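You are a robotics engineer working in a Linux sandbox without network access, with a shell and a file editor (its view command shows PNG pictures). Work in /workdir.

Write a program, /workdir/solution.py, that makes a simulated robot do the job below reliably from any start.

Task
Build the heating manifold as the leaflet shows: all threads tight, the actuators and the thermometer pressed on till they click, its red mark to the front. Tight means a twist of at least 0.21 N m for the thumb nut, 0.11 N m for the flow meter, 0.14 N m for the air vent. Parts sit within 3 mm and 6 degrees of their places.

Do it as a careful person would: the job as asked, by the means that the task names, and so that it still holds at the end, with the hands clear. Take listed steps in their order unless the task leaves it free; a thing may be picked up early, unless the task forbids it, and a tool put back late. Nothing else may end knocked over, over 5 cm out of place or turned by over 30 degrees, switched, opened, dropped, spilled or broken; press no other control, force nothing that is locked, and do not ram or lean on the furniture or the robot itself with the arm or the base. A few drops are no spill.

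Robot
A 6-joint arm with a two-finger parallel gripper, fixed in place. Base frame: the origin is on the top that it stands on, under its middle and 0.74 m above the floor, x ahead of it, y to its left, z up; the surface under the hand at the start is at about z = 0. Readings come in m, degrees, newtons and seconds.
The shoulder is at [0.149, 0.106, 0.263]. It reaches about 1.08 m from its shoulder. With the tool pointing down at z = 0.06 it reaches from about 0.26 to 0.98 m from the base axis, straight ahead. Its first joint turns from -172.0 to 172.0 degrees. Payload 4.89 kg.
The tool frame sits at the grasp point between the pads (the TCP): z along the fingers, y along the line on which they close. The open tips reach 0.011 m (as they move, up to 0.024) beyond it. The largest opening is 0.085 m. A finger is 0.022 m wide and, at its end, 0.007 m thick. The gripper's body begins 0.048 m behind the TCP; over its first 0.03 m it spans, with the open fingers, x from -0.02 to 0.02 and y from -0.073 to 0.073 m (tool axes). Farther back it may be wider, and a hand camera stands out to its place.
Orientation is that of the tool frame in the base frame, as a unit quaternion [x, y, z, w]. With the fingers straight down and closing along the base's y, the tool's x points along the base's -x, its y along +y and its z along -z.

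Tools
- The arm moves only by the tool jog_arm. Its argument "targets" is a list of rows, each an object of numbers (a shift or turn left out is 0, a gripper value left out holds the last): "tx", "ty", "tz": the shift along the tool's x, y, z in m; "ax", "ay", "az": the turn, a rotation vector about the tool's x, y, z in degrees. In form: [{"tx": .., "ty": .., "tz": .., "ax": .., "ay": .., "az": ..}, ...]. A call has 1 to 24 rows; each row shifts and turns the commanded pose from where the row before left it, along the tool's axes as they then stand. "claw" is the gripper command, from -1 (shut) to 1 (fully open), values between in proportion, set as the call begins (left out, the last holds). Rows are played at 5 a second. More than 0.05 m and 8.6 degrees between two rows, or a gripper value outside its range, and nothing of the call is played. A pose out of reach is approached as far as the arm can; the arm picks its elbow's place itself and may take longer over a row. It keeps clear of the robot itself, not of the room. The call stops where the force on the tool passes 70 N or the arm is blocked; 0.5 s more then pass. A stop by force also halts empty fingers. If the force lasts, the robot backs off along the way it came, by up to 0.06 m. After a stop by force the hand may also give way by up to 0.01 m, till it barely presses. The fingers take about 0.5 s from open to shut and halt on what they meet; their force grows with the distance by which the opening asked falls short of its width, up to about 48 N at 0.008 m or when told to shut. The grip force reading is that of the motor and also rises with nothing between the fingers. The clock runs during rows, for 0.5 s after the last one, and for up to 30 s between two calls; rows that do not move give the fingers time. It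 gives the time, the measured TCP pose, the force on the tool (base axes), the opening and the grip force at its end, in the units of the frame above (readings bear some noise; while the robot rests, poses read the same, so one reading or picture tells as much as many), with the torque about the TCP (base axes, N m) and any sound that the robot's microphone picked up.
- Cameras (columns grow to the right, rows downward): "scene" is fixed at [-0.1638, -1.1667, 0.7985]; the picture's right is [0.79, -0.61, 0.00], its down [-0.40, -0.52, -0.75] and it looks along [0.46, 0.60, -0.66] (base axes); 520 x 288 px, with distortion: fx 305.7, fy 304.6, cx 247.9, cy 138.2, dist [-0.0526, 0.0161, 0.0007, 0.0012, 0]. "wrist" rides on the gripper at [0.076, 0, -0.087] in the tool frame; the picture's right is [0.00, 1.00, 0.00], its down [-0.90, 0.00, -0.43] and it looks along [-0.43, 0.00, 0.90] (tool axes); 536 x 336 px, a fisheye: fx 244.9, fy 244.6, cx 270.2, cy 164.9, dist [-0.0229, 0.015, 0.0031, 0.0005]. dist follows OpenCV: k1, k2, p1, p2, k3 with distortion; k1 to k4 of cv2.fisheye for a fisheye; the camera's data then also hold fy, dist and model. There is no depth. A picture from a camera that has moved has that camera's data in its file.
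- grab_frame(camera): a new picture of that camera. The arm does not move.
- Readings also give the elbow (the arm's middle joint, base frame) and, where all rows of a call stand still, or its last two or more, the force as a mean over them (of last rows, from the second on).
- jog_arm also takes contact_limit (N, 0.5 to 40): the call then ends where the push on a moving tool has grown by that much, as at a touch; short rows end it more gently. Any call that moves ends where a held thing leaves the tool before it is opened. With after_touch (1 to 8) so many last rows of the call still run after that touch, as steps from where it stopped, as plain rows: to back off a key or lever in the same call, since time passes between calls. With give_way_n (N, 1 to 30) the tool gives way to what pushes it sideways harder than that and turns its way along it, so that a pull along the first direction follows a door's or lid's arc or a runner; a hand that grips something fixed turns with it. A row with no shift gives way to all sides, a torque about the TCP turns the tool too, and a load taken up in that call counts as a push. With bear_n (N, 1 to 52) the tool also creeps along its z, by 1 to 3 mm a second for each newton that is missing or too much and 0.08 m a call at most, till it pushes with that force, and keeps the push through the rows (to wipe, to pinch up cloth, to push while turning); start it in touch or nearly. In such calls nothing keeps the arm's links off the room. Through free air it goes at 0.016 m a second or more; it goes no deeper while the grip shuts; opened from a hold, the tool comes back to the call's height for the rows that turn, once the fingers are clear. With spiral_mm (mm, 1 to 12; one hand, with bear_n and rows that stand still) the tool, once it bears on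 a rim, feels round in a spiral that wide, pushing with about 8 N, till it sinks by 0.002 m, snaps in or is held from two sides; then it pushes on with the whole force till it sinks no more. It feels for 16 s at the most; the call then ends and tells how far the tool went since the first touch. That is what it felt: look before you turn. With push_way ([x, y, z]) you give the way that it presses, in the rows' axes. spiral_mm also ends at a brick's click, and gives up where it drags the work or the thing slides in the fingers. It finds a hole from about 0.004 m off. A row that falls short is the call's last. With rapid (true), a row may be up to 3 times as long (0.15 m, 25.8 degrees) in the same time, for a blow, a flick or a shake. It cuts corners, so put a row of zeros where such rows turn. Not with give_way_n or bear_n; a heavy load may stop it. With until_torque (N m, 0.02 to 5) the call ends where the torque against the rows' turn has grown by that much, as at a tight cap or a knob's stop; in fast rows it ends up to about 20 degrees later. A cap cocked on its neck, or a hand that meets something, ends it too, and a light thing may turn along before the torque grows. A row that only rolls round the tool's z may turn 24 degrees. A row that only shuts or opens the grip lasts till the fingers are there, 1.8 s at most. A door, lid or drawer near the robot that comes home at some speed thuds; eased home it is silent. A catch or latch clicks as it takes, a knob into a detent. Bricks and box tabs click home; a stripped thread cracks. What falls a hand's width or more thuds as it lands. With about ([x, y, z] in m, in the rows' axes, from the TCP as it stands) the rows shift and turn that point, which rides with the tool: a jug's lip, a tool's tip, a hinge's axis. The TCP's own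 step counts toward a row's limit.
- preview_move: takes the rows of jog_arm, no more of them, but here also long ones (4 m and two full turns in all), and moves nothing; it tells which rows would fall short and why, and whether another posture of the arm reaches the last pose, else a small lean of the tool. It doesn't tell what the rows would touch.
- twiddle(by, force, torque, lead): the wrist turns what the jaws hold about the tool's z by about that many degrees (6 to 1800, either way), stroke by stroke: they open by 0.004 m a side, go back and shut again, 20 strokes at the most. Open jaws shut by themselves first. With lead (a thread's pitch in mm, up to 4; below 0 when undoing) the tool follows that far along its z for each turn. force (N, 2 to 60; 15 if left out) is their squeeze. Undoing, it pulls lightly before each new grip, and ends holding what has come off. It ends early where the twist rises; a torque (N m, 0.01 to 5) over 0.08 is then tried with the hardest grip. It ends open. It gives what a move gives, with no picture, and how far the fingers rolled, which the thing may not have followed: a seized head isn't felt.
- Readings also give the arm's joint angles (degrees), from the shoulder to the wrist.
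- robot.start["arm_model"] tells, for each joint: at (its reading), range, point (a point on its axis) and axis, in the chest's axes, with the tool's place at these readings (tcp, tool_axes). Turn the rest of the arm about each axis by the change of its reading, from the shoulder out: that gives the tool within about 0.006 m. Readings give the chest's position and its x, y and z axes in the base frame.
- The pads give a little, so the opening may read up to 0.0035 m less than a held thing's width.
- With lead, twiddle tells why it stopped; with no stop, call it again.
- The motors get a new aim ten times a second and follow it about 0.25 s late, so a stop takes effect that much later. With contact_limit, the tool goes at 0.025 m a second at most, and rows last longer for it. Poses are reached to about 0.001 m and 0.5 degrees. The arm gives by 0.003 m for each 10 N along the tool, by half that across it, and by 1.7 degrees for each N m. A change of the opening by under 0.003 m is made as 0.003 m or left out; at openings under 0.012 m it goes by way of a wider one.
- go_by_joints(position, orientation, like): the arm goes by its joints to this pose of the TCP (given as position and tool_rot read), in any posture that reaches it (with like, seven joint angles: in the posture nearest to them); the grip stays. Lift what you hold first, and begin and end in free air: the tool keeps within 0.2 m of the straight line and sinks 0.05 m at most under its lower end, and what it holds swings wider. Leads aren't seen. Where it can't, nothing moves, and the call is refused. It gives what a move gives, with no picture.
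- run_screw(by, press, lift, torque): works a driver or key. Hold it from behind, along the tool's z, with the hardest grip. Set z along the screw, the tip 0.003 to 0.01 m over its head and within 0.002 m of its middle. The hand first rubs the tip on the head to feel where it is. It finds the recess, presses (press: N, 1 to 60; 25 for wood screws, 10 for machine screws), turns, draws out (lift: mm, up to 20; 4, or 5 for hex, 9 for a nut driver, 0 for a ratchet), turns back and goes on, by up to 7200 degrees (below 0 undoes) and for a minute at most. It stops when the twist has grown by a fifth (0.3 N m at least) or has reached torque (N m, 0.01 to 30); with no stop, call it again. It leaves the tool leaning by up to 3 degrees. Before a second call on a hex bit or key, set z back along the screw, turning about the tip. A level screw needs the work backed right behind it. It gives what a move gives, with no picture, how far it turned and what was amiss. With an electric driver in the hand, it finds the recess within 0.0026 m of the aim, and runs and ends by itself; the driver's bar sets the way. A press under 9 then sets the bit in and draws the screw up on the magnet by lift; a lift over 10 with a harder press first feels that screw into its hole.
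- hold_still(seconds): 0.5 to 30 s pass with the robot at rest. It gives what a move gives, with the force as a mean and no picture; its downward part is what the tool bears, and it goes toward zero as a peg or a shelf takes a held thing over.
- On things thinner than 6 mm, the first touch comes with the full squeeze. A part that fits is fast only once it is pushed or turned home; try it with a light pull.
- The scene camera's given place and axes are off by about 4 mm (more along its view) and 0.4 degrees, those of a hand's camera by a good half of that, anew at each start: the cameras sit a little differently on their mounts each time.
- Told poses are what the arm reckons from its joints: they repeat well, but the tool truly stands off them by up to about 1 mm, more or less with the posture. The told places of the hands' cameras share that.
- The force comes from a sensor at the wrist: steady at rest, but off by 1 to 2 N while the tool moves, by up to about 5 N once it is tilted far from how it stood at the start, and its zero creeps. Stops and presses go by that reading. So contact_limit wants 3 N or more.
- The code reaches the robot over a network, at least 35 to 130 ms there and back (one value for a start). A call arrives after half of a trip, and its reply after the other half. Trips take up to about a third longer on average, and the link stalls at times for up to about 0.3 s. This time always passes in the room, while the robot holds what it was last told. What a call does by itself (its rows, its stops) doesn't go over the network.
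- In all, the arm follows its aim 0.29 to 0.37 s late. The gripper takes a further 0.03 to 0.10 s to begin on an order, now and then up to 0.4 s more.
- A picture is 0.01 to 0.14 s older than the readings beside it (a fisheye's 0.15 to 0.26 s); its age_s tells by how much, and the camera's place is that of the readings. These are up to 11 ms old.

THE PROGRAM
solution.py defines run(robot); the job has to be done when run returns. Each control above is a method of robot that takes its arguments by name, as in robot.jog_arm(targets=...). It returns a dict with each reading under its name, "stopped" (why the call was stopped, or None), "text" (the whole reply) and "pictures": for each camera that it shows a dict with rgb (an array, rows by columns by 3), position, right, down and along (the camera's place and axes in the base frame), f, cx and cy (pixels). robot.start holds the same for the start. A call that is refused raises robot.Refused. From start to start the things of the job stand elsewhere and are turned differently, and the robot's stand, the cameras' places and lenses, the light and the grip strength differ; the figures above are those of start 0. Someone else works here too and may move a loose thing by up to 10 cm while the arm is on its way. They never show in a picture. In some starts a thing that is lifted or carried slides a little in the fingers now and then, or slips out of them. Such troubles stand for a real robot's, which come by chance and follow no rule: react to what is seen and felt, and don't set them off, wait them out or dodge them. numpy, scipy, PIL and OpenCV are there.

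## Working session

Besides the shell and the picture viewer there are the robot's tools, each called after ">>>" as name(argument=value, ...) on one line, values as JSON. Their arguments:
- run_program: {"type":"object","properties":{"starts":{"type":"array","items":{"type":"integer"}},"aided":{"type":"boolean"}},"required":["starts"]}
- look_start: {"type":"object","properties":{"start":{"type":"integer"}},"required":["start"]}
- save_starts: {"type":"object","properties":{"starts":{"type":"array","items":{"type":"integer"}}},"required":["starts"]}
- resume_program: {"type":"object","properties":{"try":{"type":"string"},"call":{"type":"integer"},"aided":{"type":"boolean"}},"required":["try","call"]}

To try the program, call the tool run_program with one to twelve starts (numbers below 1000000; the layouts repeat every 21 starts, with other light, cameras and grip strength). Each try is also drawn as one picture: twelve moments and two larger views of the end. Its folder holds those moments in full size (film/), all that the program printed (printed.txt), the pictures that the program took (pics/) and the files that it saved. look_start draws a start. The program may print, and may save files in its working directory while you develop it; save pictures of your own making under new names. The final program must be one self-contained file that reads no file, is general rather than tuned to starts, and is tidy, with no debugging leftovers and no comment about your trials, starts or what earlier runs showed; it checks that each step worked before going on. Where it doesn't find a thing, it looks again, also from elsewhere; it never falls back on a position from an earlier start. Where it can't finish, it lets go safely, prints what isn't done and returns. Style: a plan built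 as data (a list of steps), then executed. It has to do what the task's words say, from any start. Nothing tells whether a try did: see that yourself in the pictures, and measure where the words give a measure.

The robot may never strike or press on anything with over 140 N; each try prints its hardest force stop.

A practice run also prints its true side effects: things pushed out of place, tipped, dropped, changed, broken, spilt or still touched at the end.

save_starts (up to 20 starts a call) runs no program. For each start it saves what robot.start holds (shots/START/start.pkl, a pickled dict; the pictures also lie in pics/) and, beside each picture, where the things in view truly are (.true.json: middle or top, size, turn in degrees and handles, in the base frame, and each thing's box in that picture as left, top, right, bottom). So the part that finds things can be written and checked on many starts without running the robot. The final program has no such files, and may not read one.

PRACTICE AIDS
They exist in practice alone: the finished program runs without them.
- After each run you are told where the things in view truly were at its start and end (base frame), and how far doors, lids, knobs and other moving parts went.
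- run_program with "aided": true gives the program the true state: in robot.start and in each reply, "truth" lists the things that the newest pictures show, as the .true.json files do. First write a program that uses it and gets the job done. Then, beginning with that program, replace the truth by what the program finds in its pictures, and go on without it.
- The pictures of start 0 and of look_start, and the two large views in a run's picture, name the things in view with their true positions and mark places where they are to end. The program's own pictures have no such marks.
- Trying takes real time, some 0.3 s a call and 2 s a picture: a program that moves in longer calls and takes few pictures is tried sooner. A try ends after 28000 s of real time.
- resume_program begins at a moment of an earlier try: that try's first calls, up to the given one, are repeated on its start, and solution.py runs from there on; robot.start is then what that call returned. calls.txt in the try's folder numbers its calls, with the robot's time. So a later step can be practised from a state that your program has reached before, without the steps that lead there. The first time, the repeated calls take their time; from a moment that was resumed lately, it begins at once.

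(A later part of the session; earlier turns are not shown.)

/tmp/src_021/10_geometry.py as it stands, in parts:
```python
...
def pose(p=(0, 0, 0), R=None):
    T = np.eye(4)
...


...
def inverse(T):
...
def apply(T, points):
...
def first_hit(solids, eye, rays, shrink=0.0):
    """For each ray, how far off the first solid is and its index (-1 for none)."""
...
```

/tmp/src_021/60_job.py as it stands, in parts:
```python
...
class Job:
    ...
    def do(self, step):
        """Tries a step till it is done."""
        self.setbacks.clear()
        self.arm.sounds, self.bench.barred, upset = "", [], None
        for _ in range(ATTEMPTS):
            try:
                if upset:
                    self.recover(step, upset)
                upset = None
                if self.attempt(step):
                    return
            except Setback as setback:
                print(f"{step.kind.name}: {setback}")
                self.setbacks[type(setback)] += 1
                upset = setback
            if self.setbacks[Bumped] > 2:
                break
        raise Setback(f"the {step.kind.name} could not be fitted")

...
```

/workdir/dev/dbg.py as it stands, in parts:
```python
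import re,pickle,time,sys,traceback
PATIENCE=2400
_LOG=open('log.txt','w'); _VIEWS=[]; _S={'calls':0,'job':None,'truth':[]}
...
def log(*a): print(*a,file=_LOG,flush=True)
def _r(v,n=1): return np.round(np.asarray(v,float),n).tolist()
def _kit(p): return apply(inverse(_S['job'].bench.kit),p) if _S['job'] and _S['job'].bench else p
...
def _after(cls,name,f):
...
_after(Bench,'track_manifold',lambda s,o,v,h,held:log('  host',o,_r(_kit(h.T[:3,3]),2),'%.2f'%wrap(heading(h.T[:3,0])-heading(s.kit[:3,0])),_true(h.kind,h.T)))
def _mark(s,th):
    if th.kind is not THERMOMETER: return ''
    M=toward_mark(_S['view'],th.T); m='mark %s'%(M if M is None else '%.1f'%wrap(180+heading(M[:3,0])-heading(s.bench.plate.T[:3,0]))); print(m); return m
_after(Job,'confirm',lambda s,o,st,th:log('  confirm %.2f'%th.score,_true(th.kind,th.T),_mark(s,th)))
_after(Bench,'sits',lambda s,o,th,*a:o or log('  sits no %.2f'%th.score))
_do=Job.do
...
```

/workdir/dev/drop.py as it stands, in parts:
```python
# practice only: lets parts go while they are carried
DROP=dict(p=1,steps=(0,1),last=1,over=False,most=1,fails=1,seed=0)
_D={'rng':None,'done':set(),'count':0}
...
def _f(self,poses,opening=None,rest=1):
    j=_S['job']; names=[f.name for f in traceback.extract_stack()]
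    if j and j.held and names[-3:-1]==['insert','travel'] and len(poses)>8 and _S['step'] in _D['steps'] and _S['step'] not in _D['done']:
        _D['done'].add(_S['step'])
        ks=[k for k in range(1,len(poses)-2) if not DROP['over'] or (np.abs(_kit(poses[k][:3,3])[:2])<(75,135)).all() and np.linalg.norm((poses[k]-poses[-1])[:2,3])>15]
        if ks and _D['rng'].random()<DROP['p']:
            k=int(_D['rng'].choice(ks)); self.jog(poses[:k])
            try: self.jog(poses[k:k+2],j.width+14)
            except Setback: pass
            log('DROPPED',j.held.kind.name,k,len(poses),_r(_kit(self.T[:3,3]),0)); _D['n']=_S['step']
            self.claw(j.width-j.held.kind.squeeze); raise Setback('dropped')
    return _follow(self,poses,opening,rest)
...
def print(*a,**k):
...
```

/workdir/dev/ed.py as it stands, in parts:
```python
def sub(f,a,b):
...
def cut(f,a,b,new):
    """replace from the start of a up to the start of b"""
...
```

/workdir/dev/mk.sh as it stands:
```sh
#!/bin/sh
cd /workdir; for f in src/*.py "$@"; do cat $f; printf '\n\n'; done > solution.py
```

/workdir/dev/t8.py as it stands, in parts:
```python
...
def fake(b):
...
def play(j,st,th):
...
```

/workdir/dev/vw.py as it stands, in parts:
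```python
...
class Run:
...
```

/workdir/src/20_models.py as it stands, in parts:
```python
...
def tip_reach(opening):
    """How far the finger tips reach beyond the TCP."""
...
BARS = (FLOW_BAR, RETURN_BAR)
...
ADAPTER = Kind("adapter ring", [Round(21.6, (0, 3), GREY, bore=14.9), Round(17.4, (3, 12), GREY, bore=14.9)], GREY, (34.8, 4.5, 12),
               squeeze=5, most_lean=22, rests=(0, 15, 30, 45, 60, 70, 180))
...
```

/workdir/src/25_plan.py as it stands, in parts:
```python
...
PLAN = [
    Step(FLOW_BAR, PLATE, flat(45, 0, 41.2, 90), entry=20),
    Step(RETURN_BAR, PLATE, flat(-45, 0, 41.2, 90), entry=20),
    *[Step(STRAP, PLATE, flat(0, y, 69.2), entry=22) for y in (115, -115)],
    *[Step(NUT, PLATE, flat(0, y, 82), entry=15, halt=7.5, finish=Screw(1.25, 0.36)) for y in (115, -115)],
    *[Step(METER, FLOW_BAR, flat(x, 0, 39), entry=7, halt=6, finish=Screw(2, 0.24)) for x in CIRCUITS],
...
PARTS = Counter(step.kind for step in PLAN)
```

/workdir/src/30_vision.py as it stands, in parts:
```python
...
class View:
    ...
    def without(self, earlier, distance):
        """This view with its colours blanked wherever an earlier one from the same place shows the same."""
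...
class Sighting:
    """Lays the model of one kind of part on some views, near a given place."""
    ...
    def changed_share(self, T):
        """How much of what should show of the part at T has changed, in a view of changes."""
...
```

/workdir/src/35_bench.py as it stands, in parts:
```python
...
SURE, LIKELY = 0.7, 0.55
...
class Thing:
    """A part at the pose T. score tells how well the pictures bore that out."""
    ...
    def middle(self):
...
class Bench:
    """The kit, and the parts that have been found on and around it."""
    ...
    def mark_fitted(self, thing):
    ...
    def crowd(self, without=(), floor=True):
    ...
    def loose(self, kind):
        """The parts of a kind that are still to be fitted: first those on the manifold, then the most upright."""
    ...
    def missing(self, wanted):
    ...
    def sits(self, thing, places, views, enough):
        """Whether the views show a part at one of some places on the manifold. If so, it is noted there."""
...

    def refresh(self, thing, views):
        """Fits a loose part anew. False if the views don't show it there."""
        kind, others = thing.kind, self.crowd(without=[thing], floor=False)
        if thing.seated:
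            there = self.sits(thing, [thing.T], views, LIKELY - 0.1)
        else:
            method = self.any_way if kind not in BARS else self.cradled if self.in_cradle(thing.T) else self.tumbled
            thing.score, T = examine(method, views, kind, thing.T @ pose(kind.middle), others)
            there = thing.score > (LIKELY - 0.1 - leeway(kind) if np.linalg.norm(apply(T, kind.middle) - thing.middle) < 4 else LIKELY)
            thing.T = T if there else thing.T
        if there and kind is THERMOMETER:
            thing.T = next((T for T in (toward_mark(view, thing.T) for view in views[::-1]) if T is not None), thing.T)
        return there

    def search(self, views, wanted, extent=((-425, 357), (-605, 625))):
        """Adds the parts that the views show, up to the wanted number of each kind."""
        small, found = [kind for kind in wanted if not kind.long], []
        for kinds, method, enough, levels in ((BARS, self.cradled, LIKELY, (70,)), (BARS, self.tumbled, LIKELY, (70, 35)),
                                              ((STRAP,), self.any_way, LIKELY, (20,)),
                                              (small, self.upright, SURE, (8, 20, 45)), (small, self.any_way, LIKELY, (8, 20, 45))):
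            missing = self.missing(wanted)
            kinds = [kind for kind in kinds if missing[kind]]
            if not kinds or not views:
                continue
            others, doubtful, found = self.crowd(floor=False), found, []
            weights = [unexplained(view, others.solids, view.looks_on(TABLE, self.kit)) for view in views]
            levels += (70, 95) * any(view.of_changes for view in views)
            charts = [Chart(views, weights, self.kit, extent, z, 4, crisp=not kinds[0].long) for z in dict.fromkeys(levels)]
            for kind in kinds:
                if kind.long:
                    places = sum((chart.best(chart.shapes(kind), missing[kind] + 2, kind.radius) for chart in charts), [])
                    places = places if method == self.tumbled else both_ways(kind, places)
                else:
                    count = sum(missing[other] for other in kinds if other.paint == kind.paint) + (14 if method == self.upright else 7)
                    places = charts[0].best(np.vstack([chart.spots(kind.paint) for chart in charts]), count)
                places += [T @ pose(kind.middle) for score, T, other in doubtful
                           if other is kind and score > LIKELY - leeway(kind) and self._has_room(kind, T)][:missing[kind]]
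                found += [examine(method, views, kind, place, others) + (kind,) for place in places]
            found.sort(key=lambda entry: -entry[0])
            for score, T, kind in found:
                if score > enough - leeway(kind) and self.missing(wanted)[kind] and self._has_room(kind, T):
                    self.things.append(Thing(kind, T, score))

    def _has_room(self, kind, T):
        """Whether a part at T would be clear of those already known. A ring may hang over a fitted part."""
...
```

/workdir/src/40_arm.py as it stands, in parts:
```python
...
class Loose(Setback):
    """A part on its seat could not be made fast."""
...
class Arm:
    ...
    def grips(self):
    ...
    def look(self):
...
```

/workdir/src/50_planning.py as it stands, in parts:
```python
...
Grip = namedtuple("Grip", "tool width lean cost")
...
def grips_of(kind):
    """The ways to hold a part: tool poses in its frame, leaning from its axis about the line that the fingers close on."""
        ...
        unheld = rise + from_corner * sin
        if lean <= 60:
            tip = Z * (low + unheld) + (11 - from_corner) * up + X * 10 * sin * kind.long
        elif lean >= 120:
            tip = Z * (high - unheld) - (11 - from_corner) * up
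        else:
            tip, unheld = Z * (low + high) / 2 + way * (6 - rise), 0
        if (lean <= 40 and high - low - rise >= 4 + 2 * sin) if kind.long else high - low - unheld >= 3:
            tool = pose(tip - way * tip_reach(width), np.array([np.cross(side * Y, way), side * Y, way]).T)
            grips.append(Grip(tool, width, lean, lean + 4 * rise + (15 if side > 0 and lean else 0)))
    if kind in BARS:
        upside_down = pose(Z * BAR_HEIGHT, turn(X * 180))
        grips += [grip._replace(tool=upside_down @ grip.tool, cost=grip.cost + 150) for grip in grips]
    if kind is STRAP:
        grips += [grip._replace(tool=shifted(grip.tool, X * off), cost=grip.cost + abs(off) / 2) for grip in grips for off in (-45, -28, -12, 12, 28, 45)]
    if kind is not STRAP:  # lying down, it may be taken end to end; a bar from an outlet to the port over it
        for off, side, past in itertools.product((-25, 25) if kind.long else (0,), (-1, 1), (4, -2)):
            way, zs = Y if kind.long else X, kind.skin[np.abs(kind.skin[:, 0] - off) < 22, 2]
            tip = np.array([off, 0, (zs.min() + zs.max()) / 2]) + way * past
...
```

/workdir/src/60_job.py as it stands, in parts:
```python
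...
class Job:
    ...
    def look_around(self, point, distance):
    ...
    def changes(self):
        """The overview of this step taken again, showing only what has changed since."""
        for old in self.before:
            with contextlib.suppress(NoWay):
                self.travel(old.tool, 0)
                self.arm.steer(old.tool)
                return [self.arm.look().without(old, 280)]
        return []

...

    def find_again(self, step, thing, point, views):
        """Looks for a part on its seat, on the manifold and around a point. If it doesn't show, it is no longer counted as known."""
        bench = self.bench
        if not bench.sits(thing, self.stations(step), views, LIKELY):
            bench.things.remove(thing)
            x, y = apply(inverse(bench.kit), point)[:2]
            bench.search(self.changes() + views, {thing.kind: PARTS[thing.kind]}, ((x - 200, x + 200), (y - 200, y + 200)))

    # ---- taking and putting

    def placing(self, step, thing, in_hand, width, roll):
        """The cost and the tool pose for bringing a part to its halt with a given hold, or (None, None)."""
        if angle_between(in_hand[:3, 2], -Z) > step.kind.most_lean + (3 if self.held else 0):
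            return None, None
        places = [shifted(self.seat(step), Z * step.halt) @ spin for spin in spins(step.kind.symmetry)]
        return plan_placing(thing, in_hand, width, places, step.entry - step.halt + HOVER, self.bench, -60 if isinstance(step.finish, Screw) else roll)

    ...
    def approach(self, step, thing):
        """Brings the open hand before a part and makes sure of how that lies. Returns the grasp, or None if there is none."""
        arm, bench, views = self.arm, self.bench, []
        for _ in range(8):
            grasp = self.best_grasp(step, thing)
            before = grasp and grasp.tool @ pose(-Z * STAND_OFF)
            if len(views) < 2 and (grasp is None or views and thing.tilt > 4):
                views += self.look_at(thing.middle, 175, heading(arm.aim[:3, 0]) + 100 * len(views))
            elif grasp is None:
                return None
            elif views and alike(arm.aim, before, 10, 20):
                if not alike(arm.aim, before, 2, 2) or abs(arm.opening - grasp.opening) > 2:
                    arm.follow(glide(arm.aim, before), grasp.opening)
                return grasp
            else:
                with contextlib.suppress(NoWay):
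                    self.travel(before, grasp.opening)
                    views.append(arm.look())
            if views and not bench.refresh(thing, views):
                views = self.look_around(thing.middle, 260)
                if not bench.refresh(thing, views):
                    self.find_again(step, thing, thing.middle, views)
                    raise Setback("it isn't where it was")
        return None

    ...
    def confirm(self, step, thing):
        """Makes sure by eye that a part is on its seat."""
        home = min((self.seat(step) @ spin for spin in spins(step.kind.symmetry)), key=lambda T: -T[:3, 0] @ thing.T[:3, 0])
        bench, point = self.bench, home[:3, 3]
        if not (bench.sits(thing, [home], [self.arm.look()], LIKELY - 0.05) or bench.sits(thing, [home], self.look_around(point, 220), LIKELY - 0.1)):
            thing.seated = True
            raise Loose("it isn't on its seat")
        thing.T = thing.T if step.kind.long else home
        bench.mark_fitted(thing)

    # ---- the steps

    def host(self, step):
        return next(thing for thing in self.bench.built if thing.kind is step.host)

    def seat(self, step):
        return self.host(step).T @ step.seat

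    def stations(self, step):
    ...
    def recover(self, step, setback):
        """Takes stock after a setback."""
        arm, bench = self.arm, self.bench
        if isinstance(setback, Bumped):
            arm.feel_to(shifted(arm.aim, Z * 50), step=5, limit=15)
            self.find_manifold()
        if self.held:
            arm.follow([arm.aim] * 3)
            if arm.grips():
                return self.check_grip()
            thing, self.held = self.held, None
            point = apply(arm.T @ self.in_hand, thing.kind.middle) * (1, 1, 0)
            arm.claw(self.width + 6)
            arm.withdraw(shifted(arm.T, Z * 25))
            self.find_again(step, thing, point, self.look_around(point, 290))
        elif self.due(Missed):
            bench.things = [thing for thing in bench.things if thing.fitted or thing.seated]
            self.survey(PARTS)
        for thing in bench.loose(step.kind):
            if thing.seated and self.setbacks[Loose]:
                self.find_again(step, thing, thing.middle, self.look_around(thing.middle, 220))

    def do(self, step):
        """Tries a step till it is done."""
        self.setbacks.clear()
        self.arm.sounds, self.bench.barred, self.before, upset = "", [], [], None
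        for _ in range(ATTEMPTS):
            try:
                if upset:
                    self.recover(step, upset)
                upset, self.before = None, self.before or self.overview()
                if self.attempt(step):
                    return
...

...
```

```bash
cd /workdir/dev; export OMP_NUM_THREADS=1 OPENBLAS_NUM_THREADS=1; python - <<'EOF'
from ed import *
sub('35_bench.py','''    def refresh(self, thing, views):''','''    def is_bare(self, thing, T, changes):
        """Whether a view of changes shows that nothing has come to where the part would be at T."""
        sighting = Sighting(changes, thing.kind, T, self.crowd(without=[thing], floor=False))
        return bool(sighting.views) and sighting.changed_share(T) < 0.2

    def refresh(self, thing, views):''')
sub('35_bench.py','''        """Adds the parts that the views show, up to the wanted number of each kind."""
        small, found = [kind for kind in wanted if not kind.long], []
''','''        """Adds the parts that the views show, up to the wanted number of each kind. Tells whether there were any."""
        small, found, known = [kind for kind in wanted if not kind.long], [], len(self.things)
''')
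sub('35_bench.py','''                    self.things.append(Thing(kind, T, score))
''','''                    self.things.append(Thing(kind, T, score))
        return len(self.things) > known
''')
cut('60_job.py','''        """Looks for a part on its seat, on the manifold''','''    # ---- taking and putting''','''        """Looks for a part around a point and on its seat. If it doesn't show, it is no longer counted as known."""
        bench, stations, changes = self.bench, self.stations(step), self.changes()
        x, y = apply(inverse(bench.kit), point)[:2]

        def on_seat():
            there = not bench.is_bare(thing, stations[0], changes) and bench.sits(thing, stations, views, LIKELY)
            bench.things += [thing] * there
            return there

        def around():
            return bench.search(changes + views, {thing.kind: PARTS[thing.kind]}, ((x - 200, x + 200), (y - 200, y + 200)))

        bench.things.remove(thing)
        first, second = (on_seat, around) if thing.seated else (around, on_seat)
        return first() or second()

''')
cut('60_job.py','''        bench, point = self.bench, home[:3, 3]''','''    # ---- the steps''','''        bench, point = self.bench, home[:3, 3]
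        there = bench.sits(thing, [home], [self.arm.look()], LIKELY - 0.05) or bench.sits(thing, [home], self.look_around(point, 220), LIKELY - 0.1)
        changes = self.changes()
        if not there or bench.is_bare(thing, home, changes):
            thing.seated = True
            raise Loose("it isn't on its seat")
        thing.T, self.before = thing.T if step.kind.long else home, changes
        bench.mark_fitted(thing)

''')
sub('60_job.py','''        """The overview of this step taken again, showing only what has changed since."""''','''        """The overview taken again, showing only what has changed since the last step was done."""''')
sub('60_job.py','''        self.arm.sounds, self.bench.barred, self.before, upset = "", [], [], None''','''        self.arm.sounds, self.bench.barred, upset = "", [], None''')
cut('50_planning.py','''            tool = pose(tip - way * tip_reach(width), np.array([np.cross(side * Y, way)''','''    if kind in BARS:''','''            R = np.array([np.cross(side * Y, way), side * Y, way]).T
            x, y, z = ((kind.skin - tip) @ R).T
            across = max(width, np.ptp(y[(np.abs(x) < 11) & (z < 0.5)]) * (kind is ADAPTER))  # the pads may meet its flange
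            grips.append(Grip(pose(tip - way * tip_reach(across), R), across, lean, lean + 4 * rise + (15 if side > 0 and lean else 0)))
''')
EOF
cat > e.py <<'EOF'
from vw import *
print([(g.lean,g.cost,round(g.width,1)) for g in grips_of(ADAPTER) if g.tool[1,1]<0])
for k in PARTS: len(grips_of(k))
EOF
python e.py
```

```text
[(0, 0, 34.8), (0, 6.0, 34.8), (0, 12, 34.8), (0, 18.0, 34.8), (6, 6, 34.8), (6, 12.0, 34.8), (6, 18, 34.8), (12, 12, 34.8), (12, 18.0, 34.8), (20, 20, 34.8), (20, 26.0, 34.8), (30, 30, 34.8), (30, 36.0, 34.8), (40, 40, 34.8), (40, 46.0, 34.8), (50, 50, 34.8), (60, 60, 34.8), (75, 75, np.float64(43.1)), (75, 81.0, np.float64(43.1)), (75, 87, np.float64(43.1)), (75, 93.0, np.float64(42.5)), (75, 97.0, np.float64(42.5)), (90, 90, np.float64(43.1)), (90, 96.0, np.float64(43.1)), (90, 102, np.float64(43.1)), (90, 108.0, np.float64(43.1)), (90, 112.0, np.float64(42.5)), (105, 105, np.float64(43.1)), (105, 111.0, np.float64(43.1)), (105, 117, np.float64(43.1)), (105, 123.0, np.float64(43.1)), (105, 127.0, np.float64(43.1)), (120, 120, np.float64(43.1)), (135, 135, np.float64(43.1)), (135, 141.0, np.float64(43.1)), (150, 150, np.float64(43.1)), (150, 156.0, np.float64(43.1)), (180, 180, np.float64(43.1)), (180, 186.0, np.float64(43.1)), (180, 192, np.float64(43.1))]
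```

```bash
cd /workdir/dev; export OMP_NUM_THREADS=1 OPENBLAS_NUM_THREADS=1; python - <<'EOF'
from ed import *
sub('50_planning.py','''            across = max(width, np.ptp(y[(np.abs(x) < 11) & (z < 0.5)]) * (kind is ADAPTER))  # the pads may meet its flange
''','''            widest = np.ptp(y[(np.abs(x) < 11) & (z < 0.5)])
            across = widest if widest > width + 2 else width  # the pads may meet a flange
''')
sub('35_bench.py','''    def is_bare(self, thing, T, changes):''','''    def newcomer(self, kind, changes):
        """The point at which a view of changes shows something new of a part's colour, in a list that may be empty."""
        points = []
        for view in changes:
            _, most, _, pixel = cv2.minMaxLoc(cv2.GaussianBlur(view.paints[..., kind.paint] * view.usable, (0, 0), 8))
            rays = view.rays([pixel])
            depth = first_hit(self.crowd().solids, view.eye, rays)[0][0]
            points += [view.eye + depth * rays[0]] * bool(most > 0.25 and depth < 600)
        return points

    def is_bare(self, thing, T, changes):''')
cut('60_job.py','''    def find_again(self, step, thing, point, views):''','''    # ---- taking and putting''','''    def find_again(self, step, thing, point):
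        """Looks for a part where something has changed, around a point and on its seat. If it doesn't show, it counts as missing."""
        bench, stations, changes = self.bench, self.stations(step), self.changes()

        def on_seat():
            there = not bench.is_bare(thing, stations[0], changes) and bench.sits(thing, stations, views, LIKELY)
            bench.things += [thing] * there
            return there

        def around():
            x, y = apply(inverse(bench.kit), spot)[:2]
            return bench.search(changes + views, {thing.kind: PARTS[thing.kind]}, ((x - 200, x + 200), (y - 200, y + 200)))

        first, second = (on_seat, around) if thing.seated else (around, on_seat)
        bench.things.remove(thing)
        for spot in bench.newcomer(thing.kind, changes) + [point]:
            views = self.look_around(spot, 200 + 90 * (thing.kind.long or spot is point))
            if first() or second():
                return

''')
sub('60_job.py',"self.find_again(step, thing, thing.middle, views)","self.find_again(step, thing, thing.middle)")
sub('60_job.py',"self.find_again(step, thing, point, self.look_around(point, 290))","self.find_again(step, thing, point)")
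sub('60_job.py',"self.find_again(step, thing, thing.middle, self.look_around(thing.middle, 220))","self.find_again(step, thing, thing.middle)")
sub('/workdir/dev/drop.py',"DROP=dict(p=1,steps=(0,1),last=1,over=False,most=1,fails=1,seed=0)","DROP=dict(p=1,steps=(2,3,4,5,6,7,8,9,10,11,12,13,14,15,16,14,15,17,18,19),last=19,over=0.7,most=9,fails=2,seed=0)")
sub('/workdir/dev/drop.py',"        ks=[k for k in range(1,len(poses)-2) if not DROP['over'] or","        over=_D['rng'].random()<DROP['over']\n        ks=[k for k in range(1,len(poses)-2) if not over or")
sub('/workdir/dev/dbg.py',"_after(Bench,'sits'","_after(Bench,'newcomer',lambda s,o,k,c:log('  newcomer',[_r(_kit(p),0) for p in o]))\n_after(Bench,'is_bare',lambda s,o,*a:o and log('  bare'))\n_after(Bench,'sits'")
EOF
cat > e.py <<'EOF'
from vw import *
R=Run('025_start27'); b=Bench(R.recs[6]['kit']); t0=time.time(); b.search([R.view(i) for i in range(2,11)],PARTS); print(len(b.things),time.time()-t0)
R=Run('025_start26'); b=R.bench(88); b.things=[t for t in b.things if t.fitted or t.kind is not ADAPTER or t.middle[1]>-790]; ch=[R.view(88).without(R.view(84),280)]
print(b.newcomer(ADAPTER,ch),b.search(ch+[R.view(86),R.view(87)],{ADAPTER:3},((-208,192),(-277,123))),np.round(b.things[-1].middle),b.things[-1].tilt)
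from t8 import fake,play
print(play(fake(b),PLAN[14],b.things[-1]))
R=Run('025_start30'); b=R.bench(91); print(play(fake(b),PLAN[16],b.loose(ADAPTER)[0]))
EOF
python e.py; grep -n "confirm" dbg.py; dev=1; cd ..; dev/st.sh 025_start25 5 150; dev/st.sh 025_start39 12 150; grep -B3 -A3 "passed its limit" runs/025_start24/log.txt | cut -c1-170
```

```text
20 14.319319486618042
[array([ 319.15905142, -575.3615597 ,   98.11605246])] True [ 327. -584.  100.] 31.61272633935654

 t150 l120 c135/145 rest t70 [-225.    0.]
52:_after(Job,'confirm',lambda s,o,st,th:log('  confirm %.2f'%th.score,_true(th.kind,th.T),_mark(s,th)))
STEP 5 thumb nut cpu 33
 v37 r 0.74 [180,-225,14] true-est [0.5,0.1,-0.4] tilt 66/66
 v38 r 0.80 [180,-226,13] true-est [0.4,0.3,-0.3] tilt 66/66
 v39 r 0.80 [180,-226,13] true-est [0.4,0.3,-0.3] tilt 66/66
 #163 t429 take>claw [179.7,-228,41.9] r-97 l10 F [0,0,0] w44.0/0 
!! the fingers missed it
 v40 r 0.80 [180,-226,14] true-est [0.4,0.4,-1.1] tilt 68/66
 v41 r 0.82 [180,-226,13] true-est [0.3,0.3,0.1] tilt 67/66
!! there is none that the hand can get at
 v46 search 5 missing [] flow m 0.87 [-120,-195,50] t0 | lock r 0.81 [-85,-328,23] t0 | valve 0.79 [-90,-399,37] t0 | air ve 0.78 [59,-195,48] t0 | fl
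 v47 r 0.68 [181,-225,12] true-est [-0.5,-0.4,1.3] tilt 65/66
 v48 r 0.76 [180,-225,13] true-est [0.5,0.3,0.2] tilt 66/66
 v49 r 0.76 [180,-225,13] true-est [0.5,0.1,0.3] tilt 66/66
 #201 t511 take>claw [180.1,-229,40.5] r-98 l13 F [0,0,0] w27.5/46 
 took lean 75 cost 108.0 in hand [10.7,0,29.7]
 v50 r 0.77 [-5,245,20] true-est [0.1,0.5,0.2] tilt 0/0
 #218 t540 take>claw [-5.6,244.6,41.9] r-143 l0 F [0,-1,0] w27.2/46 
 took lean 0 cost 0 in hand [-0.2,0,29.9]
 hold [-0.5,0.2,29.5] lean 0.3 true-est [-0.1,0.4,-0.6] tilt 0/0
 host True [-0.46,0.34,0] -0.11 no truth
 #225 t604 screw>twiddle [-0.2,-114.3,116.2] r116 l0 F [0,-1,0] w41.7/0 fingers rolled: 900.0 ; strokes: 6
 #226 t666 screw>twiddle [-0.5,-114.4,113.1] r116 l1 F [0,-1,0] w41.7/0 fingers rolled: 900.0 ; strokes: 6
 #227 t702 screw>twiddle [-0.5,-114.6,111.2] r98 l1 F [0,0,0] w41.7/0 fingers rolled: 346.0 ; strokes: 4 ; stopped: the twist at the wrist rose to the
 #228 t703 screw>claw [-0.4,-114.6,111.2] r98 l1 F [0,0,0] w38.4/0 
 confirm 0.77 true-est [0.4,-0.1,0.2] tilt 0/0 
STEP 12 air vent cpu 44
 v71 r 0.82 [59,-195,48] no truth
 #382 t1102 take>claw [59.3,-194.8,74.6] r61 l0 F [-1,-1,1] w29.9/37 
 took lean 0 cost 0 in hand [-0.5,0,55.5]
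 hold [-1.2,0.3,55.4] lean 1.6 no truth
 host True [-45.25,0.12,41.2] 90.17 true-est [-0.4,-1,-2] tilt 0/0
 #392 t1132 insert>feel_round>press [-45.4,76,141.6] r-61 l1 F [0,-1,6] w29.9/38 the tool went since the first touch: [-0.0007,0.0006,-0.0004]
!! it doesn't go in
 hold [-1.8,0.4,55.6] lean 2.5 no truth
 host True [-45.47,1.15,41.2] 90.04 true-est [-0.5,-0.6,-2] tilt 0/0
 #403 t1150 insert>feel_round>press [-44.9,76.6,141.6] r-60 l2 F [-1,0,8] w29.9/37 the tool went since the first touch: [-0.0002,-0.0002,0] ; stopped 
 #404 t1207 screw>twiddle [-44.5,76.3,135.6] r120 l2 F [0,0,0] w44.9/0 fingers rolled: 900.0 ; strokes: 6
 #405 t1233 screw>twiddle [-44.3,76.2,134.6] r74 l3 F [-1,0,0] w45.1/0 fingers rolled: 160.0 ; strokes: 3 ; stopped: the twist at the wrist rose to th
 #406 t1234 screw>claw [-44.3,76.2,134.6] r74 l3 F [-1,-1,0] w40.0/0 
 confirm 0.75 no truth 
 #395 t1208 press>reach_down>advance>feel_to [44.0, 75.5, 144.8] r154 l0 F [-0.0, 1.0, -1.0] w0.0/34 
 #396 t1210 press>reach_down>advance>feel_to [44.0, 74.9, 135.3] r154 l0 F [-0.0, 0.0, -1.0] w0.0/34 stopped in row 6: touch
 #397 t1212 press>press [44.1, 74.9, 133.8] r154 l0 F [-3.0, 3.0, 23.0] w0.0/32 
 #398 t1213 press>press [44.2, 75.3, 130.1] r154 l0 F [-3.0, 4.0, 29.0] w0.0/33 heard: snap ; stopped in row 2: the force on the tool passed its limit at 70 N (the readin
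 #399 t1214 press>withdraw>follow [43.8, 74.5, 170.4] r154 l0 F [-0.0, 0.0, -2.0] w0.0/33 
 #400 look 76 confirm
SAYS mark None
```

```bash
cd /workdir; sed -i "s/^def _mark(s,th):/def _mark(s,th):\n    return ''/" dev/dbg.py; sed -i 's/^PATIENCE=2400/PATIENCE=3000/' dev/dbg.py; dev/mk.sh dev/dbg.py dev/drop.py; python -c "import ast;ast.parse(open('solution.py').read())"; rm -rf /tmp/src_026; cp -r src /tmp/src_026
```

```text
(no output)
```

>>> run_program(starts=[40,42,43,44,45,47,48,51], aided=true)

```text
start 40: the program ran to its end; ended at 1271 s after 716 calls; force stops 0; side effects: none; picture: runs/026_start40/film.png
truly, at the start (base frame, m): flow bar middle [0.318, -0.225, 0.052], turned 0.0 degrees; return bar middle [0.318, -0.145, 0.051], turned 0.0 degrees; clamp strap middle [0.269, -0.045, 0.013], turned 29.0 degrees; clamp strap middle [0.419, -0.059, 0.019], turned -103.0 degrees; lock ring middle [0.109, -0.645, 0.011], turned 128.0 degrees; adapter ring middle [0.033, -0.723, 0.006], turned 170.0 degrees; lock ring middle [0.176, -0.473, 0.023], turned 57.0 degrees; adapter ring middle [0.284, -0.805, 0.018], turned -171.0 degrees; lock ring middle [0.282, -0.713, 0.023], turned 120.0 degrees; adapter ring middle [0.346, -0.723, 0.018], turned -120.0 degrees; thumb nut middle [0.506, -0.831, 0.014], turned -84.0 degrees; thumb nut middle [0.448, -0.73, 0.02], turned -90.0 degrees; flow meter middle [0.2, -0.665, 0.05], turned -90.0 degrees; valve actuator middle [0.247, -0.884, 0.038], turned -178.0 degrees; flow meter middle [0.26, -0.665, 0.05], turned -90.0 degrees; valve actuator middle [0.32, -0.87, 0.038], turned -90.0 degrees
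truly, at the end (base frame, m): flow bar middle [0.365, -0.461, 0.058], turned -90.0 degrees; return bar middle [0.275, -0.46, 0.057], turned -90.0 degrees; clamp strap middle [0.297, -0.382, 0.082], turned 53.0 degrees; clamp strap middle [0.321, -0.355, 0.075], turned -90.0 degrees; lock ring middle [0.109, -0.645, 0.011], turned 128.0 degrees; adapter ring middle [0.033, -0.723, 0.006], turned 170.0 degrees; lock ring middle [0.176, -0.473, 0.023], turned 57.0 degrees; adapter ring middle [0.284, -0.805, 0.018], turned -171.0 degrees; lock ring middle [0.282, -0.713, 0.023], turned 120.0 degrees; adapter ring middle [0.346, -0.723, 0.018], turned -120.0 degrees; thumb nut middle [0.506, -0.831, 0.014], turned -84.0 degrees; thumb nut middle [0.32, -0.355, 0.09], turned -21.0 degrees; flow meter middle [0.309, -0.465, 0.027], turned 14.0 degrees; valve actuator middle [0.247, -0.884, 0.038], turned -178.0 degrees; flow meter middle [0.365, -0.445, 0.111], turned 32.0 degrees; valve actuator middle [0.32, -0.87, 0.038], turned -90.0 degrees
3d-FAIL 4d+ 6d+ 7d-FAIL

start 42: the program crashed; ended at 1711 s after 801 calls; force stops 0; side effects: none; picture: runs/026_start42/film.png
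truly, at the start (base frame, m): flow bar middle [0.318, -0.275, 0.052], turned 0.0 degrees; return bar middle [0.318, -0.195, 0.051], turned 0.0 degrees; clamp strap middle [0.237, -0.115, 0.019], turned -90.0 degrees; clamp strap middle [0.382, -0.081, 0.013], turned -64.0 degrees; lock ring middle [0.193, -0.552, 0.023], turned 102.0 degrees; adapter ring middle [0.19, -0.779, 0.018], turned -78.0 degrees; lock ring middle [0.097, -0.58, 0.011], turned -179.0 degrees; adapter ring middle [0.325, -0.863, 0.018], turned -94.0 degrees; lock ring middle [0.363, -0.782, 0.023], turned 124.0 degrees; adapter ring middle [0.436, -0.843, 0.018], turned -141.0 degrees; thumb nut middle [0.501, -0.904, 0.01], turned -91.0 degrees; thumb nut middle [0.487, -0.779, 0.02], turned 124.0 degrees; flow meter middle [0.2, -0.715, 0.05], turned -90.0 degrees; valve actuator middle [0.214, -0.907, 0.038], turned -12.0 degrees; flow meter middle [0.26, -0.715, 0.05], turned -90.0 degrees; valve actuator middle [0.313, -0.928, 0.038], turned -128.0 degrees
truly, at the end (base frame, m): flow bar middle [0.364, -0.509, 0.058], turned -90.0 degrees; return bar middle [0.274, -0.509, 0.056], turned -90.0 degrees; clamp strap middle [0.319, -0.404, 0.075], turned -90.0 degrees; clamp strap middle [0.319, -0.633, 0.075], turned -90.0 degrees; lock ring middle [0.365, -0.494, 0.089], turned 88.0 degrees; adapter ring middle [0.19, -0.779, 0.018], turned -78.0 degrees; lock ring middle [0.334, -0.523, 0.027], turned -19.0 degrees; adapter ring middle [0.325, -0.863, 0.018], turned -94.0 degrees; lock ring middle [0.365, -0.543, 0.089], turned 121.0 degrees; adapter ring middle [0.336, -0.581, 0.035], turned -102.0 degrees; thumb nut middle [0.32, -0.634, 0.09], turned -22.0 degrees; thumb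 nut middle [0.319, -0.404, 0.09], turned -154.0 degrees; flow meter middle [0.364, -0.494, 0.111], turned 46.0 degrees; valve actuator middle [0.214, -0.907, 0.038], turned -12.0 degrees; flow meter middle [0.293, -0.694, 0.034], turned -43.0 degrees; valve actuator middle [0.313, -0.928, 0.038], turned -128.0 degrees
Traceback (most recent call last):
  File "solution.py", line 2012, in run
    try: _run(robot)
         ~~~~^^^^^^^
  File "solution.py", line 2044, in _run
    try: job.do(step); ok=True
         ~~~~~~^^^^^^
  File "solution.py", line 2004, in _d
    _S['step']=[k for k,s in enumerate(PLAN) if s is step][0]; log('STEP',_S['step'],step.kind.name,'cpu %.0f'%time.process_time()); return _do(self,step)
                                                                                                                                            ~~~^^^^^^^^^^^
  File "solution.py", line 1907, in do
    self.recover(step, upset)
    ~~~~~~~~~~~~^^^^^^^^^^^^^
  File "solution.py", line 1892, in recover
    self.find_again(step, thing, point)
    ~~~~~~~~~~~~~~~^^^^^^^^^^^^^^^^^^^^
  File "solution.py", line 1635, in find_again
    if first() or second():
                  ~~~~~~^^
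  File "solution.py", line 1624, in on_seat
    bench.things += [thing] * there
                    ~~~~~~~~^~~~~~~
TypeError: can't multiply sequence by non-int of type 'numpy.bool'

start 43: the program ran to its end; ended at 1299 s after 705 calls; force stops 1, the hardest at 70 N; side effects: mf lock1 on the floor; picture: runs/026_start43/film.png
truly, at the start (base frame, m): flow bar middle [0.318, -0.225, 0.052], turned 0.0 degrees; return bar middle [0.318, -0.145, 0.051], turned 0.0 degrees; clamp strap middle [0.237, -0.065, 0.019], turned -90.0 degrees; clamp strap middle [0.444, -0.014, 0.013], turned 22.0 degrees; lock ring middle [0.234, -0.725, 0.023], turned -136.0 degrees; adapter ring middle [0.068, -0.704, 0.006], turned -30.0 degrees; lock ring middle [0.126, -0.51, 0.015], turned -56.0 degrees; adapter ring middle [0.48, -0.858, 0.018], turned -86.0 degrees; lock ring middle [0.35, -0.712, 0.023], turned -12.0 degrees; adapter ring middle [0.405, -0.787, 0.018], turned 175.0 degrees; thumb nut middle [0.489, -0.791, 0.02], turned -58.0 degrees; thumb nut middle [0.322, -0.788, 0.02], turned -85.0 degrees; flow meter middle [0.2, -0.665, 0.05], turned -90.0 degrees; valve actuator middle [0.23, -0.87, 0.038], turned -90.0 degrees; flow meter middle [0.26, -0.665, 0.05], turned -90.0 degrees; valve actuator middle [0.32, -0.87, 0.038], turned -90.0 degrees
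truly, at the end (base frame, m): flow bar middle [0.365, -0.46, 0.058], turned -90.0 degrees; return bar middle [0.275, -0.46, 0.057], turned -90.0 degrees; clamp strap middle [0.321, -0.354, 0.076], turned -90.0 degrees; clamp strap middle [0.32, -0.584, 0.075], turned -91.0 degrees; lock ring middle [0.365, -0.444, 0.089], turned -121.0 degrees; adapter ring middle [0.068, -0.704, 0.006], turned -30.0 degrees; lock ring middle [-0.147, 1.45, -0.725], turned -127.0 degrees; adapter ring middle [0.48, -0.858, 0.018], turned -86.0 degrees; lock ring middle [0.365, -0.493, 0.089], turned -12.0 degrees; adapter ring middle [0.405, -0.787, 0.018], turned 175.0 degrees; thumb nut middle [0.32, -0.584, 0.09], turned 25.0 degrees; thumb nut middle [0.322, -0.788, 0.02], turned -85.0 degrees; flow meter middle [0.365, -0.444, 0.111], turned 45.0 degrees; valve actuator middle [0.23, -0.87, 0.038], turned -90.0 degrees; flow meter middle [0.365, -0.544, 0.111], turned 32.0 degrees; valve actuator middle [0.32, -0.87, 0.038], turned -90.0 degrees
2d-FAIL 11d-FAIL

start 44: the program crashed; ended at 1686 s after 765 calls; force stops 0; side effects: none; picture: runs/026_start44/film.png
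truly, at the start (base frame, m): flow bar middle [0.318, -0.175, 0.052], turned 0.0 degrees; return bar middle [0.318, -0.095, 0.051], turned 0.0 degrees; clamp strap middle [0.237, -0.015, 0.019], turned -90.0 degrees; clamp strap middle [0.471, 0.0, 0.013], turned 143.0 degrees; lock ring middle [0.155, -0.587, 0.023], turned 48.0 degrees; adapter ring middle [0.139, -0.748, 0.014], turned -104.0 degrees; lock ring middle [0.118, -0.685, 0.011], turned 163.0 degrees; adapter ring middle [0.34, -0.705, 0.018], turned 167.0 degrees; lock ring middle [0.469, -0.682, 0.023], turned 18.0 degrees; adapter ring middle [0.41, -0.747, 0.018], turned -90.0 degrees; thumb nut middle [0.477, -0.802, 0.02], turned 72.0 degrees; thumb nut middle [0.469, -0.735, 0.02], turned 25.0 degrees; flow meter middle [0.2, -0.615, 0.05], turned -90.0 degrees; valve actuator middle [0.23, -0.82, 0.038], turned -90.0 degrees; flow meter middle [0.26, -0.615, 0.05], turned -90.0 degrees; valve actuator middle [0.32, -0.82, 0.038], turned -90.0 degrees
truly, at the end (base frame, m): flow bar middle [0.36, -0.405, 0.058], turned -90.0 degrees; return bar middle [0.27, -0.405, 0.056], turned -89.0 degrees; clamp strap middle [0.314, -0.3, 0.075], turned -89.0 degrees; clamp strap middle [0.316, -0.53, 0.075], turned 91.0 degrees; lock ring middle [0.361, -0.39, 0.089], turned 62.0 degrees; adapter ring middle [0.137, -0.748, 0.013], turned -104.0 degrees; lock ring middle [0.361, -0.44, 0.089], turned -137.0 degrees; adapter ring middle [0.328, -0.448, 0.022], turned -10.0 degrees; lock ring middle [0.469, -0.682, 0.023], turned 17.0 degrees; adapter ring middle [0.41, -0.747, 0.018], turned -90.0 degrees; thumb nut middle [0.314, -0.3, 0.09], turned 161.0 degrees; thumb nut middle [0.316, -0.53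, 0.09], turned -141.0 degrees; flow meter middle [0.308, -0.497, 0.047], turned -12.0 degrees; valve actuator middle [0.23, -0.82, 0.038], turned -90.0 degrees; flow meter middle [0.36, -0.389, 0.111], turned 31.0 degrees; valve actuator middle [0.32, -0.82, 0.038], turned -90.0 degrees
Traceback (most recent call last):
  File "solution.py", line 2012, in run
    try: _run(robot)
         ~~~~^^^^^^^
  File "solution.py", line 2044, in _run
    try: job.do(step); ok=True
         ~~~~~~^^^^^^
  File "solution.py", line 2004, in _d
    _S['step']=[k for k,s in enumerate(PLAN) if s is step][0]; log('STEP',_S['step'],step.kind.name,'cpu %.0f'%time.process_time()); return _do(self,step)
                                                                                                                                            ~~~^^^^^^^^^^^
  File "solution.py", line 1907, in do
    self.recover(step, upset)
    ~~~~~~~~~~~~^^^^^^^^^^^^^
  File "solution.py", line 1892, in recover
    self.find_again(step, thing, point)
    ~~~~~~~~~~~~~~~^^^^^^^^^^^^^^^^^^^^
  File "solution.py", line 1635, in find_again
    if first() or second():
                  ~~~~~~^^
  File "solution.py", line 1624, in on_seat
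    bench.things += [thing] * there
                    ~~~~~~~~^~~~~~~
TypeError: can't multiply sequence by non-int of type 'numpy.bool'

start 45: the program ran to its end; ended at 1308 s after 595 calls; force stops 0; side effects: none; picture: runs/026_start45/film.png
truly, at the start (base frame, m): flow bar middle [0.318, -0.275, 0.052], turned 0.0 degrees; return bar middle [0.318, -0.195, 0.051], turned 0.0 degrees; clamp strap middle [0.237, -0.115, 0.019], turned -90.0 degrees; clamp strap middle [0.451, -0.098, 0.013], turned 160.0 degrees; lock ring middle [0.116, -0.558, 0.015], turned 93.0 degrees; adapter ring middle [0.063, -0.821, 0.006], turned 137.0 degrees; lock ring middle [0.125, -0.905, 0.011], turned 152.0 degrees; adapter ring middle [0.432, -0.84, 0.018], turned 145.0 degrees; lock ring middle [0.284, -0.865, 0.023], turned -14.0 degrees; adapter ring middle [0.489, -0.917, 0.018], turned -22.0 degrees; thumb nut middle [0.375, -0.764, 0.02], turned -29.0 degrees; thumb nut middle [0.315, -0.781, 0.02], turned 1.0 degrees; flow meter middle [0.2, -0.715, 0.05], turned -90.0 degrees; valve actuator middle [0.23, -0.92, 0.038], turned -90.0 degrees; flow meter middle [0.26, -0.715, 0.05], turned -90.0 degrees; valve actuator middle [0.32, -0.92, 0.038], turned -90.0 degrees
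truly, at the end (base frame, m): flow bar middle [0.364, -0.511, 0.058], turned -90.0 degrees; return bar middle [0.274, -0.511, 0.057], turned -90.0 degrees; clamp strap middle [0.319, -0.405, 0.075], turned -90.0 degrees; clamp strap middle [0.319, -0.634, 0.076], turned 90.0 degrees; lock ring middle [0.116, -0.558, 0.015], turned 93.0 degrees; adapter ring middle [0.063, -0.821, 0.006], turned 137.0 degrees; lock ring middle [0.125, -0.905, 0.011], turned 152.0 degrees; adapter ring middle [0.432, -0.84, 0.018], turned 145.0 degrees; lock ring middle [0.284, -0.865, 0.023], turned -14.0 degrees; adapter ring middle [0.489, -0.917, 0.018], turned -22.0 degrees; thumb nut middle [0.319, -0.405, 0.09], turned -19.0 degrees; thumb nut middle [0.319, -0.475, 0.024], turned 100.0 degrees; flow meter middle [0.364, -0.495, 0.111], turned -58.0 degrees; valve actuator middle [0.23, -0.92, 0.038], turned -90.0 degrees; valve actuator middle [0.32, -0.92, 0.038], turned -90.0 degrees; flow meter middle [0.364, -0.545, 0.111], turned -42.0 degrees
3d+ 4d+ 5-FAIL 7d+ 8d-FAIL

start 47: the program ran to its end; ended at 2103 s after 1019 calls; force stops 1, the hardest at 70 N; side effects: none; picture: runs/026_start47/film.png
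truly, at the start (base frame, m): flow bar middle [0.318, -0.225, 0.052], turned 0.0 degrees; return bar middle [0.318, -0.145, 0.051], turned 0.0 degrees; clamp strap middle [0.237, -0.065, 0.019], turned -90.0 degrees; clamp strap middle [0.442, -0.029, 0.013], turned 26.0 degrees; lock ring middle [0.107, -0.552, 0.011], turned 92.0 degrees; adapter ring middle [0.171, -0.743, 0.018], turned 145.0 degrees; lock ring middle [0.192, -0.57, 0.023], turned 13.0 degrees; adapter ring middle [0.376, -0.727, 0.018], turned 128.0 degrees; lock ring middle [0.292, -0.764, 0.023], turned 160.0 degrees; adapter ring middle [0.41, -0.797, 0.018], turned -90.0 degrees; thumb nut middle [0.499, -0.763, 0.013], turned 103.0 degrees; thumb nut middle [0.504, -0.719, 0.012], turned 111.0 degrees; flow meter middle [0.2, -0.665, 0.05], turned -90.0 degrees; valve actuator middle [0.23, -0.87, 0.038], turned -90.0 degrees; flow meter middle [0.26, -0.665, 0.05], turned -90.0 degrees; valve actuator middle [0.306, -0.882, 0.038], turned 134.0 degrees
truly, at the end (base frame, m): flow bar middle [0.365, -0.46, 0.058], turned -90.0 degrees; return bar middle [0.274, -0.46, 0.056], turned -90.0 degrees; clamp strap middle [0.319, -0.355, 0.075], turned -90.0 degrees; clamp strap middle [0.32, -0.585, 0.075], turned -90.0 degrees; lock ring middle [0.088, -0.567, 0.011], turned 92.0 degrees; adapter ring middle [0.274, -0.445, 0.084], turned 175.0 degrees; lock ring middle [0.364, -0.494, 0.089], turned 29.0 degrees; adapter ring middle [0.314, -0.535, 0.034], turned 2.0 degrees; lock ring middle [0.364, -0.445, 0.089], turned 146.0 degrees; adapter ring middle [0.309, -0.535, 0.022], turned -72.0 degrees; thumb nut middle [0.319, -0.354, 0.09], turned -65.0 degrees; thumb nut middle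 [0.32, -0.584, 0.09], turned 113.0 degrees; flow meter middle [0.344, -0.538, 0.027], turned -177.0 degrees; valve actuator middle [0.23, -0.87, 0.038], turned -90.0 degrees; flow meter middle [0.365, -0.494, 0.111], turned 33.0 degrees; valve actuator middle [0.306, -0.882, 0.038], turned 134.0 degrees
6d+ 8d-FAIL 9d+ 13d+ 14d+ 15d-FAIL

start 48: the program ran to its end; ended at 1943 s after 1001 calls; force stops 1, the hardest at 70 N; side effects: none; picture: runs/026_start48/film.png
truly, at the start (base frame, m): flow bar middle [0.318, -0.275, 0.052], turned 0.0 degrees; return bar middle [0.318, -0.195, 0.051], turned 0.0 degrees; clamp strap middle [0.237, -0.115, 0.019], turned -90.0 degrees; clamp strap middle [0.402, -0.09, 0.019], turned 99.0 degrees; lock ring middle [0.138, -0.726, 0.017], turned -102.0 degrees; adapter ring middle [0.101, -0.565, 0.006], turned -66.0 degrees; lock ring middle [0.195, -0.773, 0.023], turned -96.0 degrees; adapter ring middle [0.499, -0.887, 0.014], turned 163.0 degrees; lock ring middle [0.348, -0.866, 0.023], turned -136.0 degrees; adapter ring middle [0.41, -0.847, 0.018], turned -90.0 degrees; thumb nut middle [0.386, -0.78, 0.02], turned -90.0 degrees; thumb nut middle [0.436, -0.769, 0.02], turned -31.0 degrees; flow meter middle [0.2, -0.715, 0.05], turned -90.0 degrees; valve actuator middle [0.23, -0.92, 0.038], turned -90.0 degrees; flow meter middle [0.26, -0.715, 0.05], turned -90.0 degrees; valve actuator middle [0.316, -0.935, 0.038], turned 113.0 degrees
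truly, at the end (base frame, m): flow bar middle [0.365, -0.51, 0.058], turned -90.0 degrees; return bar middle [0.275, -0.51, 0.056], turned -90.0 degrees; clamp strap middle [0.32, -0.404, 0.075], turned -90.0 degrees; clamp strap middle [0.321, -0.634, 0.075], turned 90.0 degrees; lock ring middle [0.136, -0.726, 0.017], turned -103.0 degrees; lock ring middle [0.366, -0.545, 0.089], turned -82.0 degrees; lock ring middle [0.366, -0.494, 0.089], turned -122.0 degrees; adapter ring middle [0.275, -0.593, 0.084], turned -110.0 degrees; thumb nut middle [0.32, -0.404, 0.09], turned -1.0 degrees; thumb nut middle [0.32, -0.634, 0.09], turned 75.0 degrees; flow meter middle [0.365, -0.545, 0.111], turned 46.0 degrees; valve actuator middle [0.119, -0.681, 0.026], turned -14.0 degrees; flow meter middle [0.326, -0.609, 0.047], turned -16.0 degrees; valve actuator middle [0.275, -0.494, 0.107], turned 113.0 degrees; flow meter middle [0.365, -0.495, 0.111], turned 32.0 degrees; valve actuator middle [0.275, -0.544, 0.107], turned -105.0 degrees
3d+ 7d+ 8-FAIL 17d+ 18d+

start 51: the program ran to its end; ended at 1909 s after 898 calls; force stops 0; side effects: none; picture: runs/026_start51/film.png
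truly, at the start (base frame, m): flow bar middle [0.419, 0.03, 0.052], turned 45.0 degrees; return bar middle [0.362, 0.087, 0.051], turned 45.0 degrees; clamp strap middle [0.378, -0.192, 0.013], turned 99.0 degrees; clamp strap middle [0.329, 0.209, 0.013], turned -153.0 degrees; lock ring middle [0.549, -0.329, 0.023], turned 82.0 degrees; adapter ring middle [0.73, -0.506, 0.018], turned -29.0 degrees; lock ring middle [0.615, -0.437, 0.011], turned 24.0 degrees; adapter ring middle [0.773, -0.35, 0.018], turned -58.0 degrees; lock ring middle [1.039, -0.326, 0.015], turned 88.0 degrees; adapter ring middle [0.918, -0.236, 0.018], turned -151.0 degrees; thumb nut middle [0.825, -0.295, 0.02], turned 129.0 degrees; thumb nut middle [0.875, -0.202, 0.02], turned -135.0 degrees; flow meter middle [0.647, -0.364, 0.05], turned -45.0 degrees; valve actuator middle [0.813, -0.488, 0.038], turned -45.0 degrees; flow meter middle [0.689, -0.322, 0.05], turned -45.0 degrees; valve actuator middle [0.877, -0.424, 0.038], turned -45.0 degrees
truly, at the end (base frame, m): flow bar middle [0.615, -0.102, 0.058], turned -45.0 degrees; return bar middle [0.552, -0.167, 0.056], turned -45.0 degrees; clamp strap middle [0.509, -0.06, 0.075], turned 136.0 degrees; clamp strap middle [0.672, -0.222, 0.084], turned -45.0 degrees; lock ring middle [0.549, -0.329, 0.023], turned 82.0 degrees; adapter ring middle [0.73, -0.506, 0.018], turned -29.0 degrees; lock ring middle [0.615, -0.437, 0.011], turned 24.0 degrees; adapter ring middle [0.773, -0.35, 0.018], turned -58.0 degrees; lock ring middle [1.039, -0.326, 0.015], turned 88.0 degrees; adapter ring middle [0.919, -0.236, 0.018], turned -151.0 degrees; thumb nut middle [0.508, -0.06, 0.09], turned -140.0 degrees; thumb nut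 middle [0.671, -0.222, 0.09], turned -64.0 degrees; flow meter middle [0.644, -0.171, 0.047], turned 34.0 degrees; valve actuator middle [0.813, -0.488, 0.038], turned -45.0 degrees; flow meter middle [0.604, -0.091, 0.111], turned 0.0 degrees; valve actuator middle [0.877, -0.424, 0.038], turned -45.0 degrees
6d+ 7d-FAIL 8-FAIL
```

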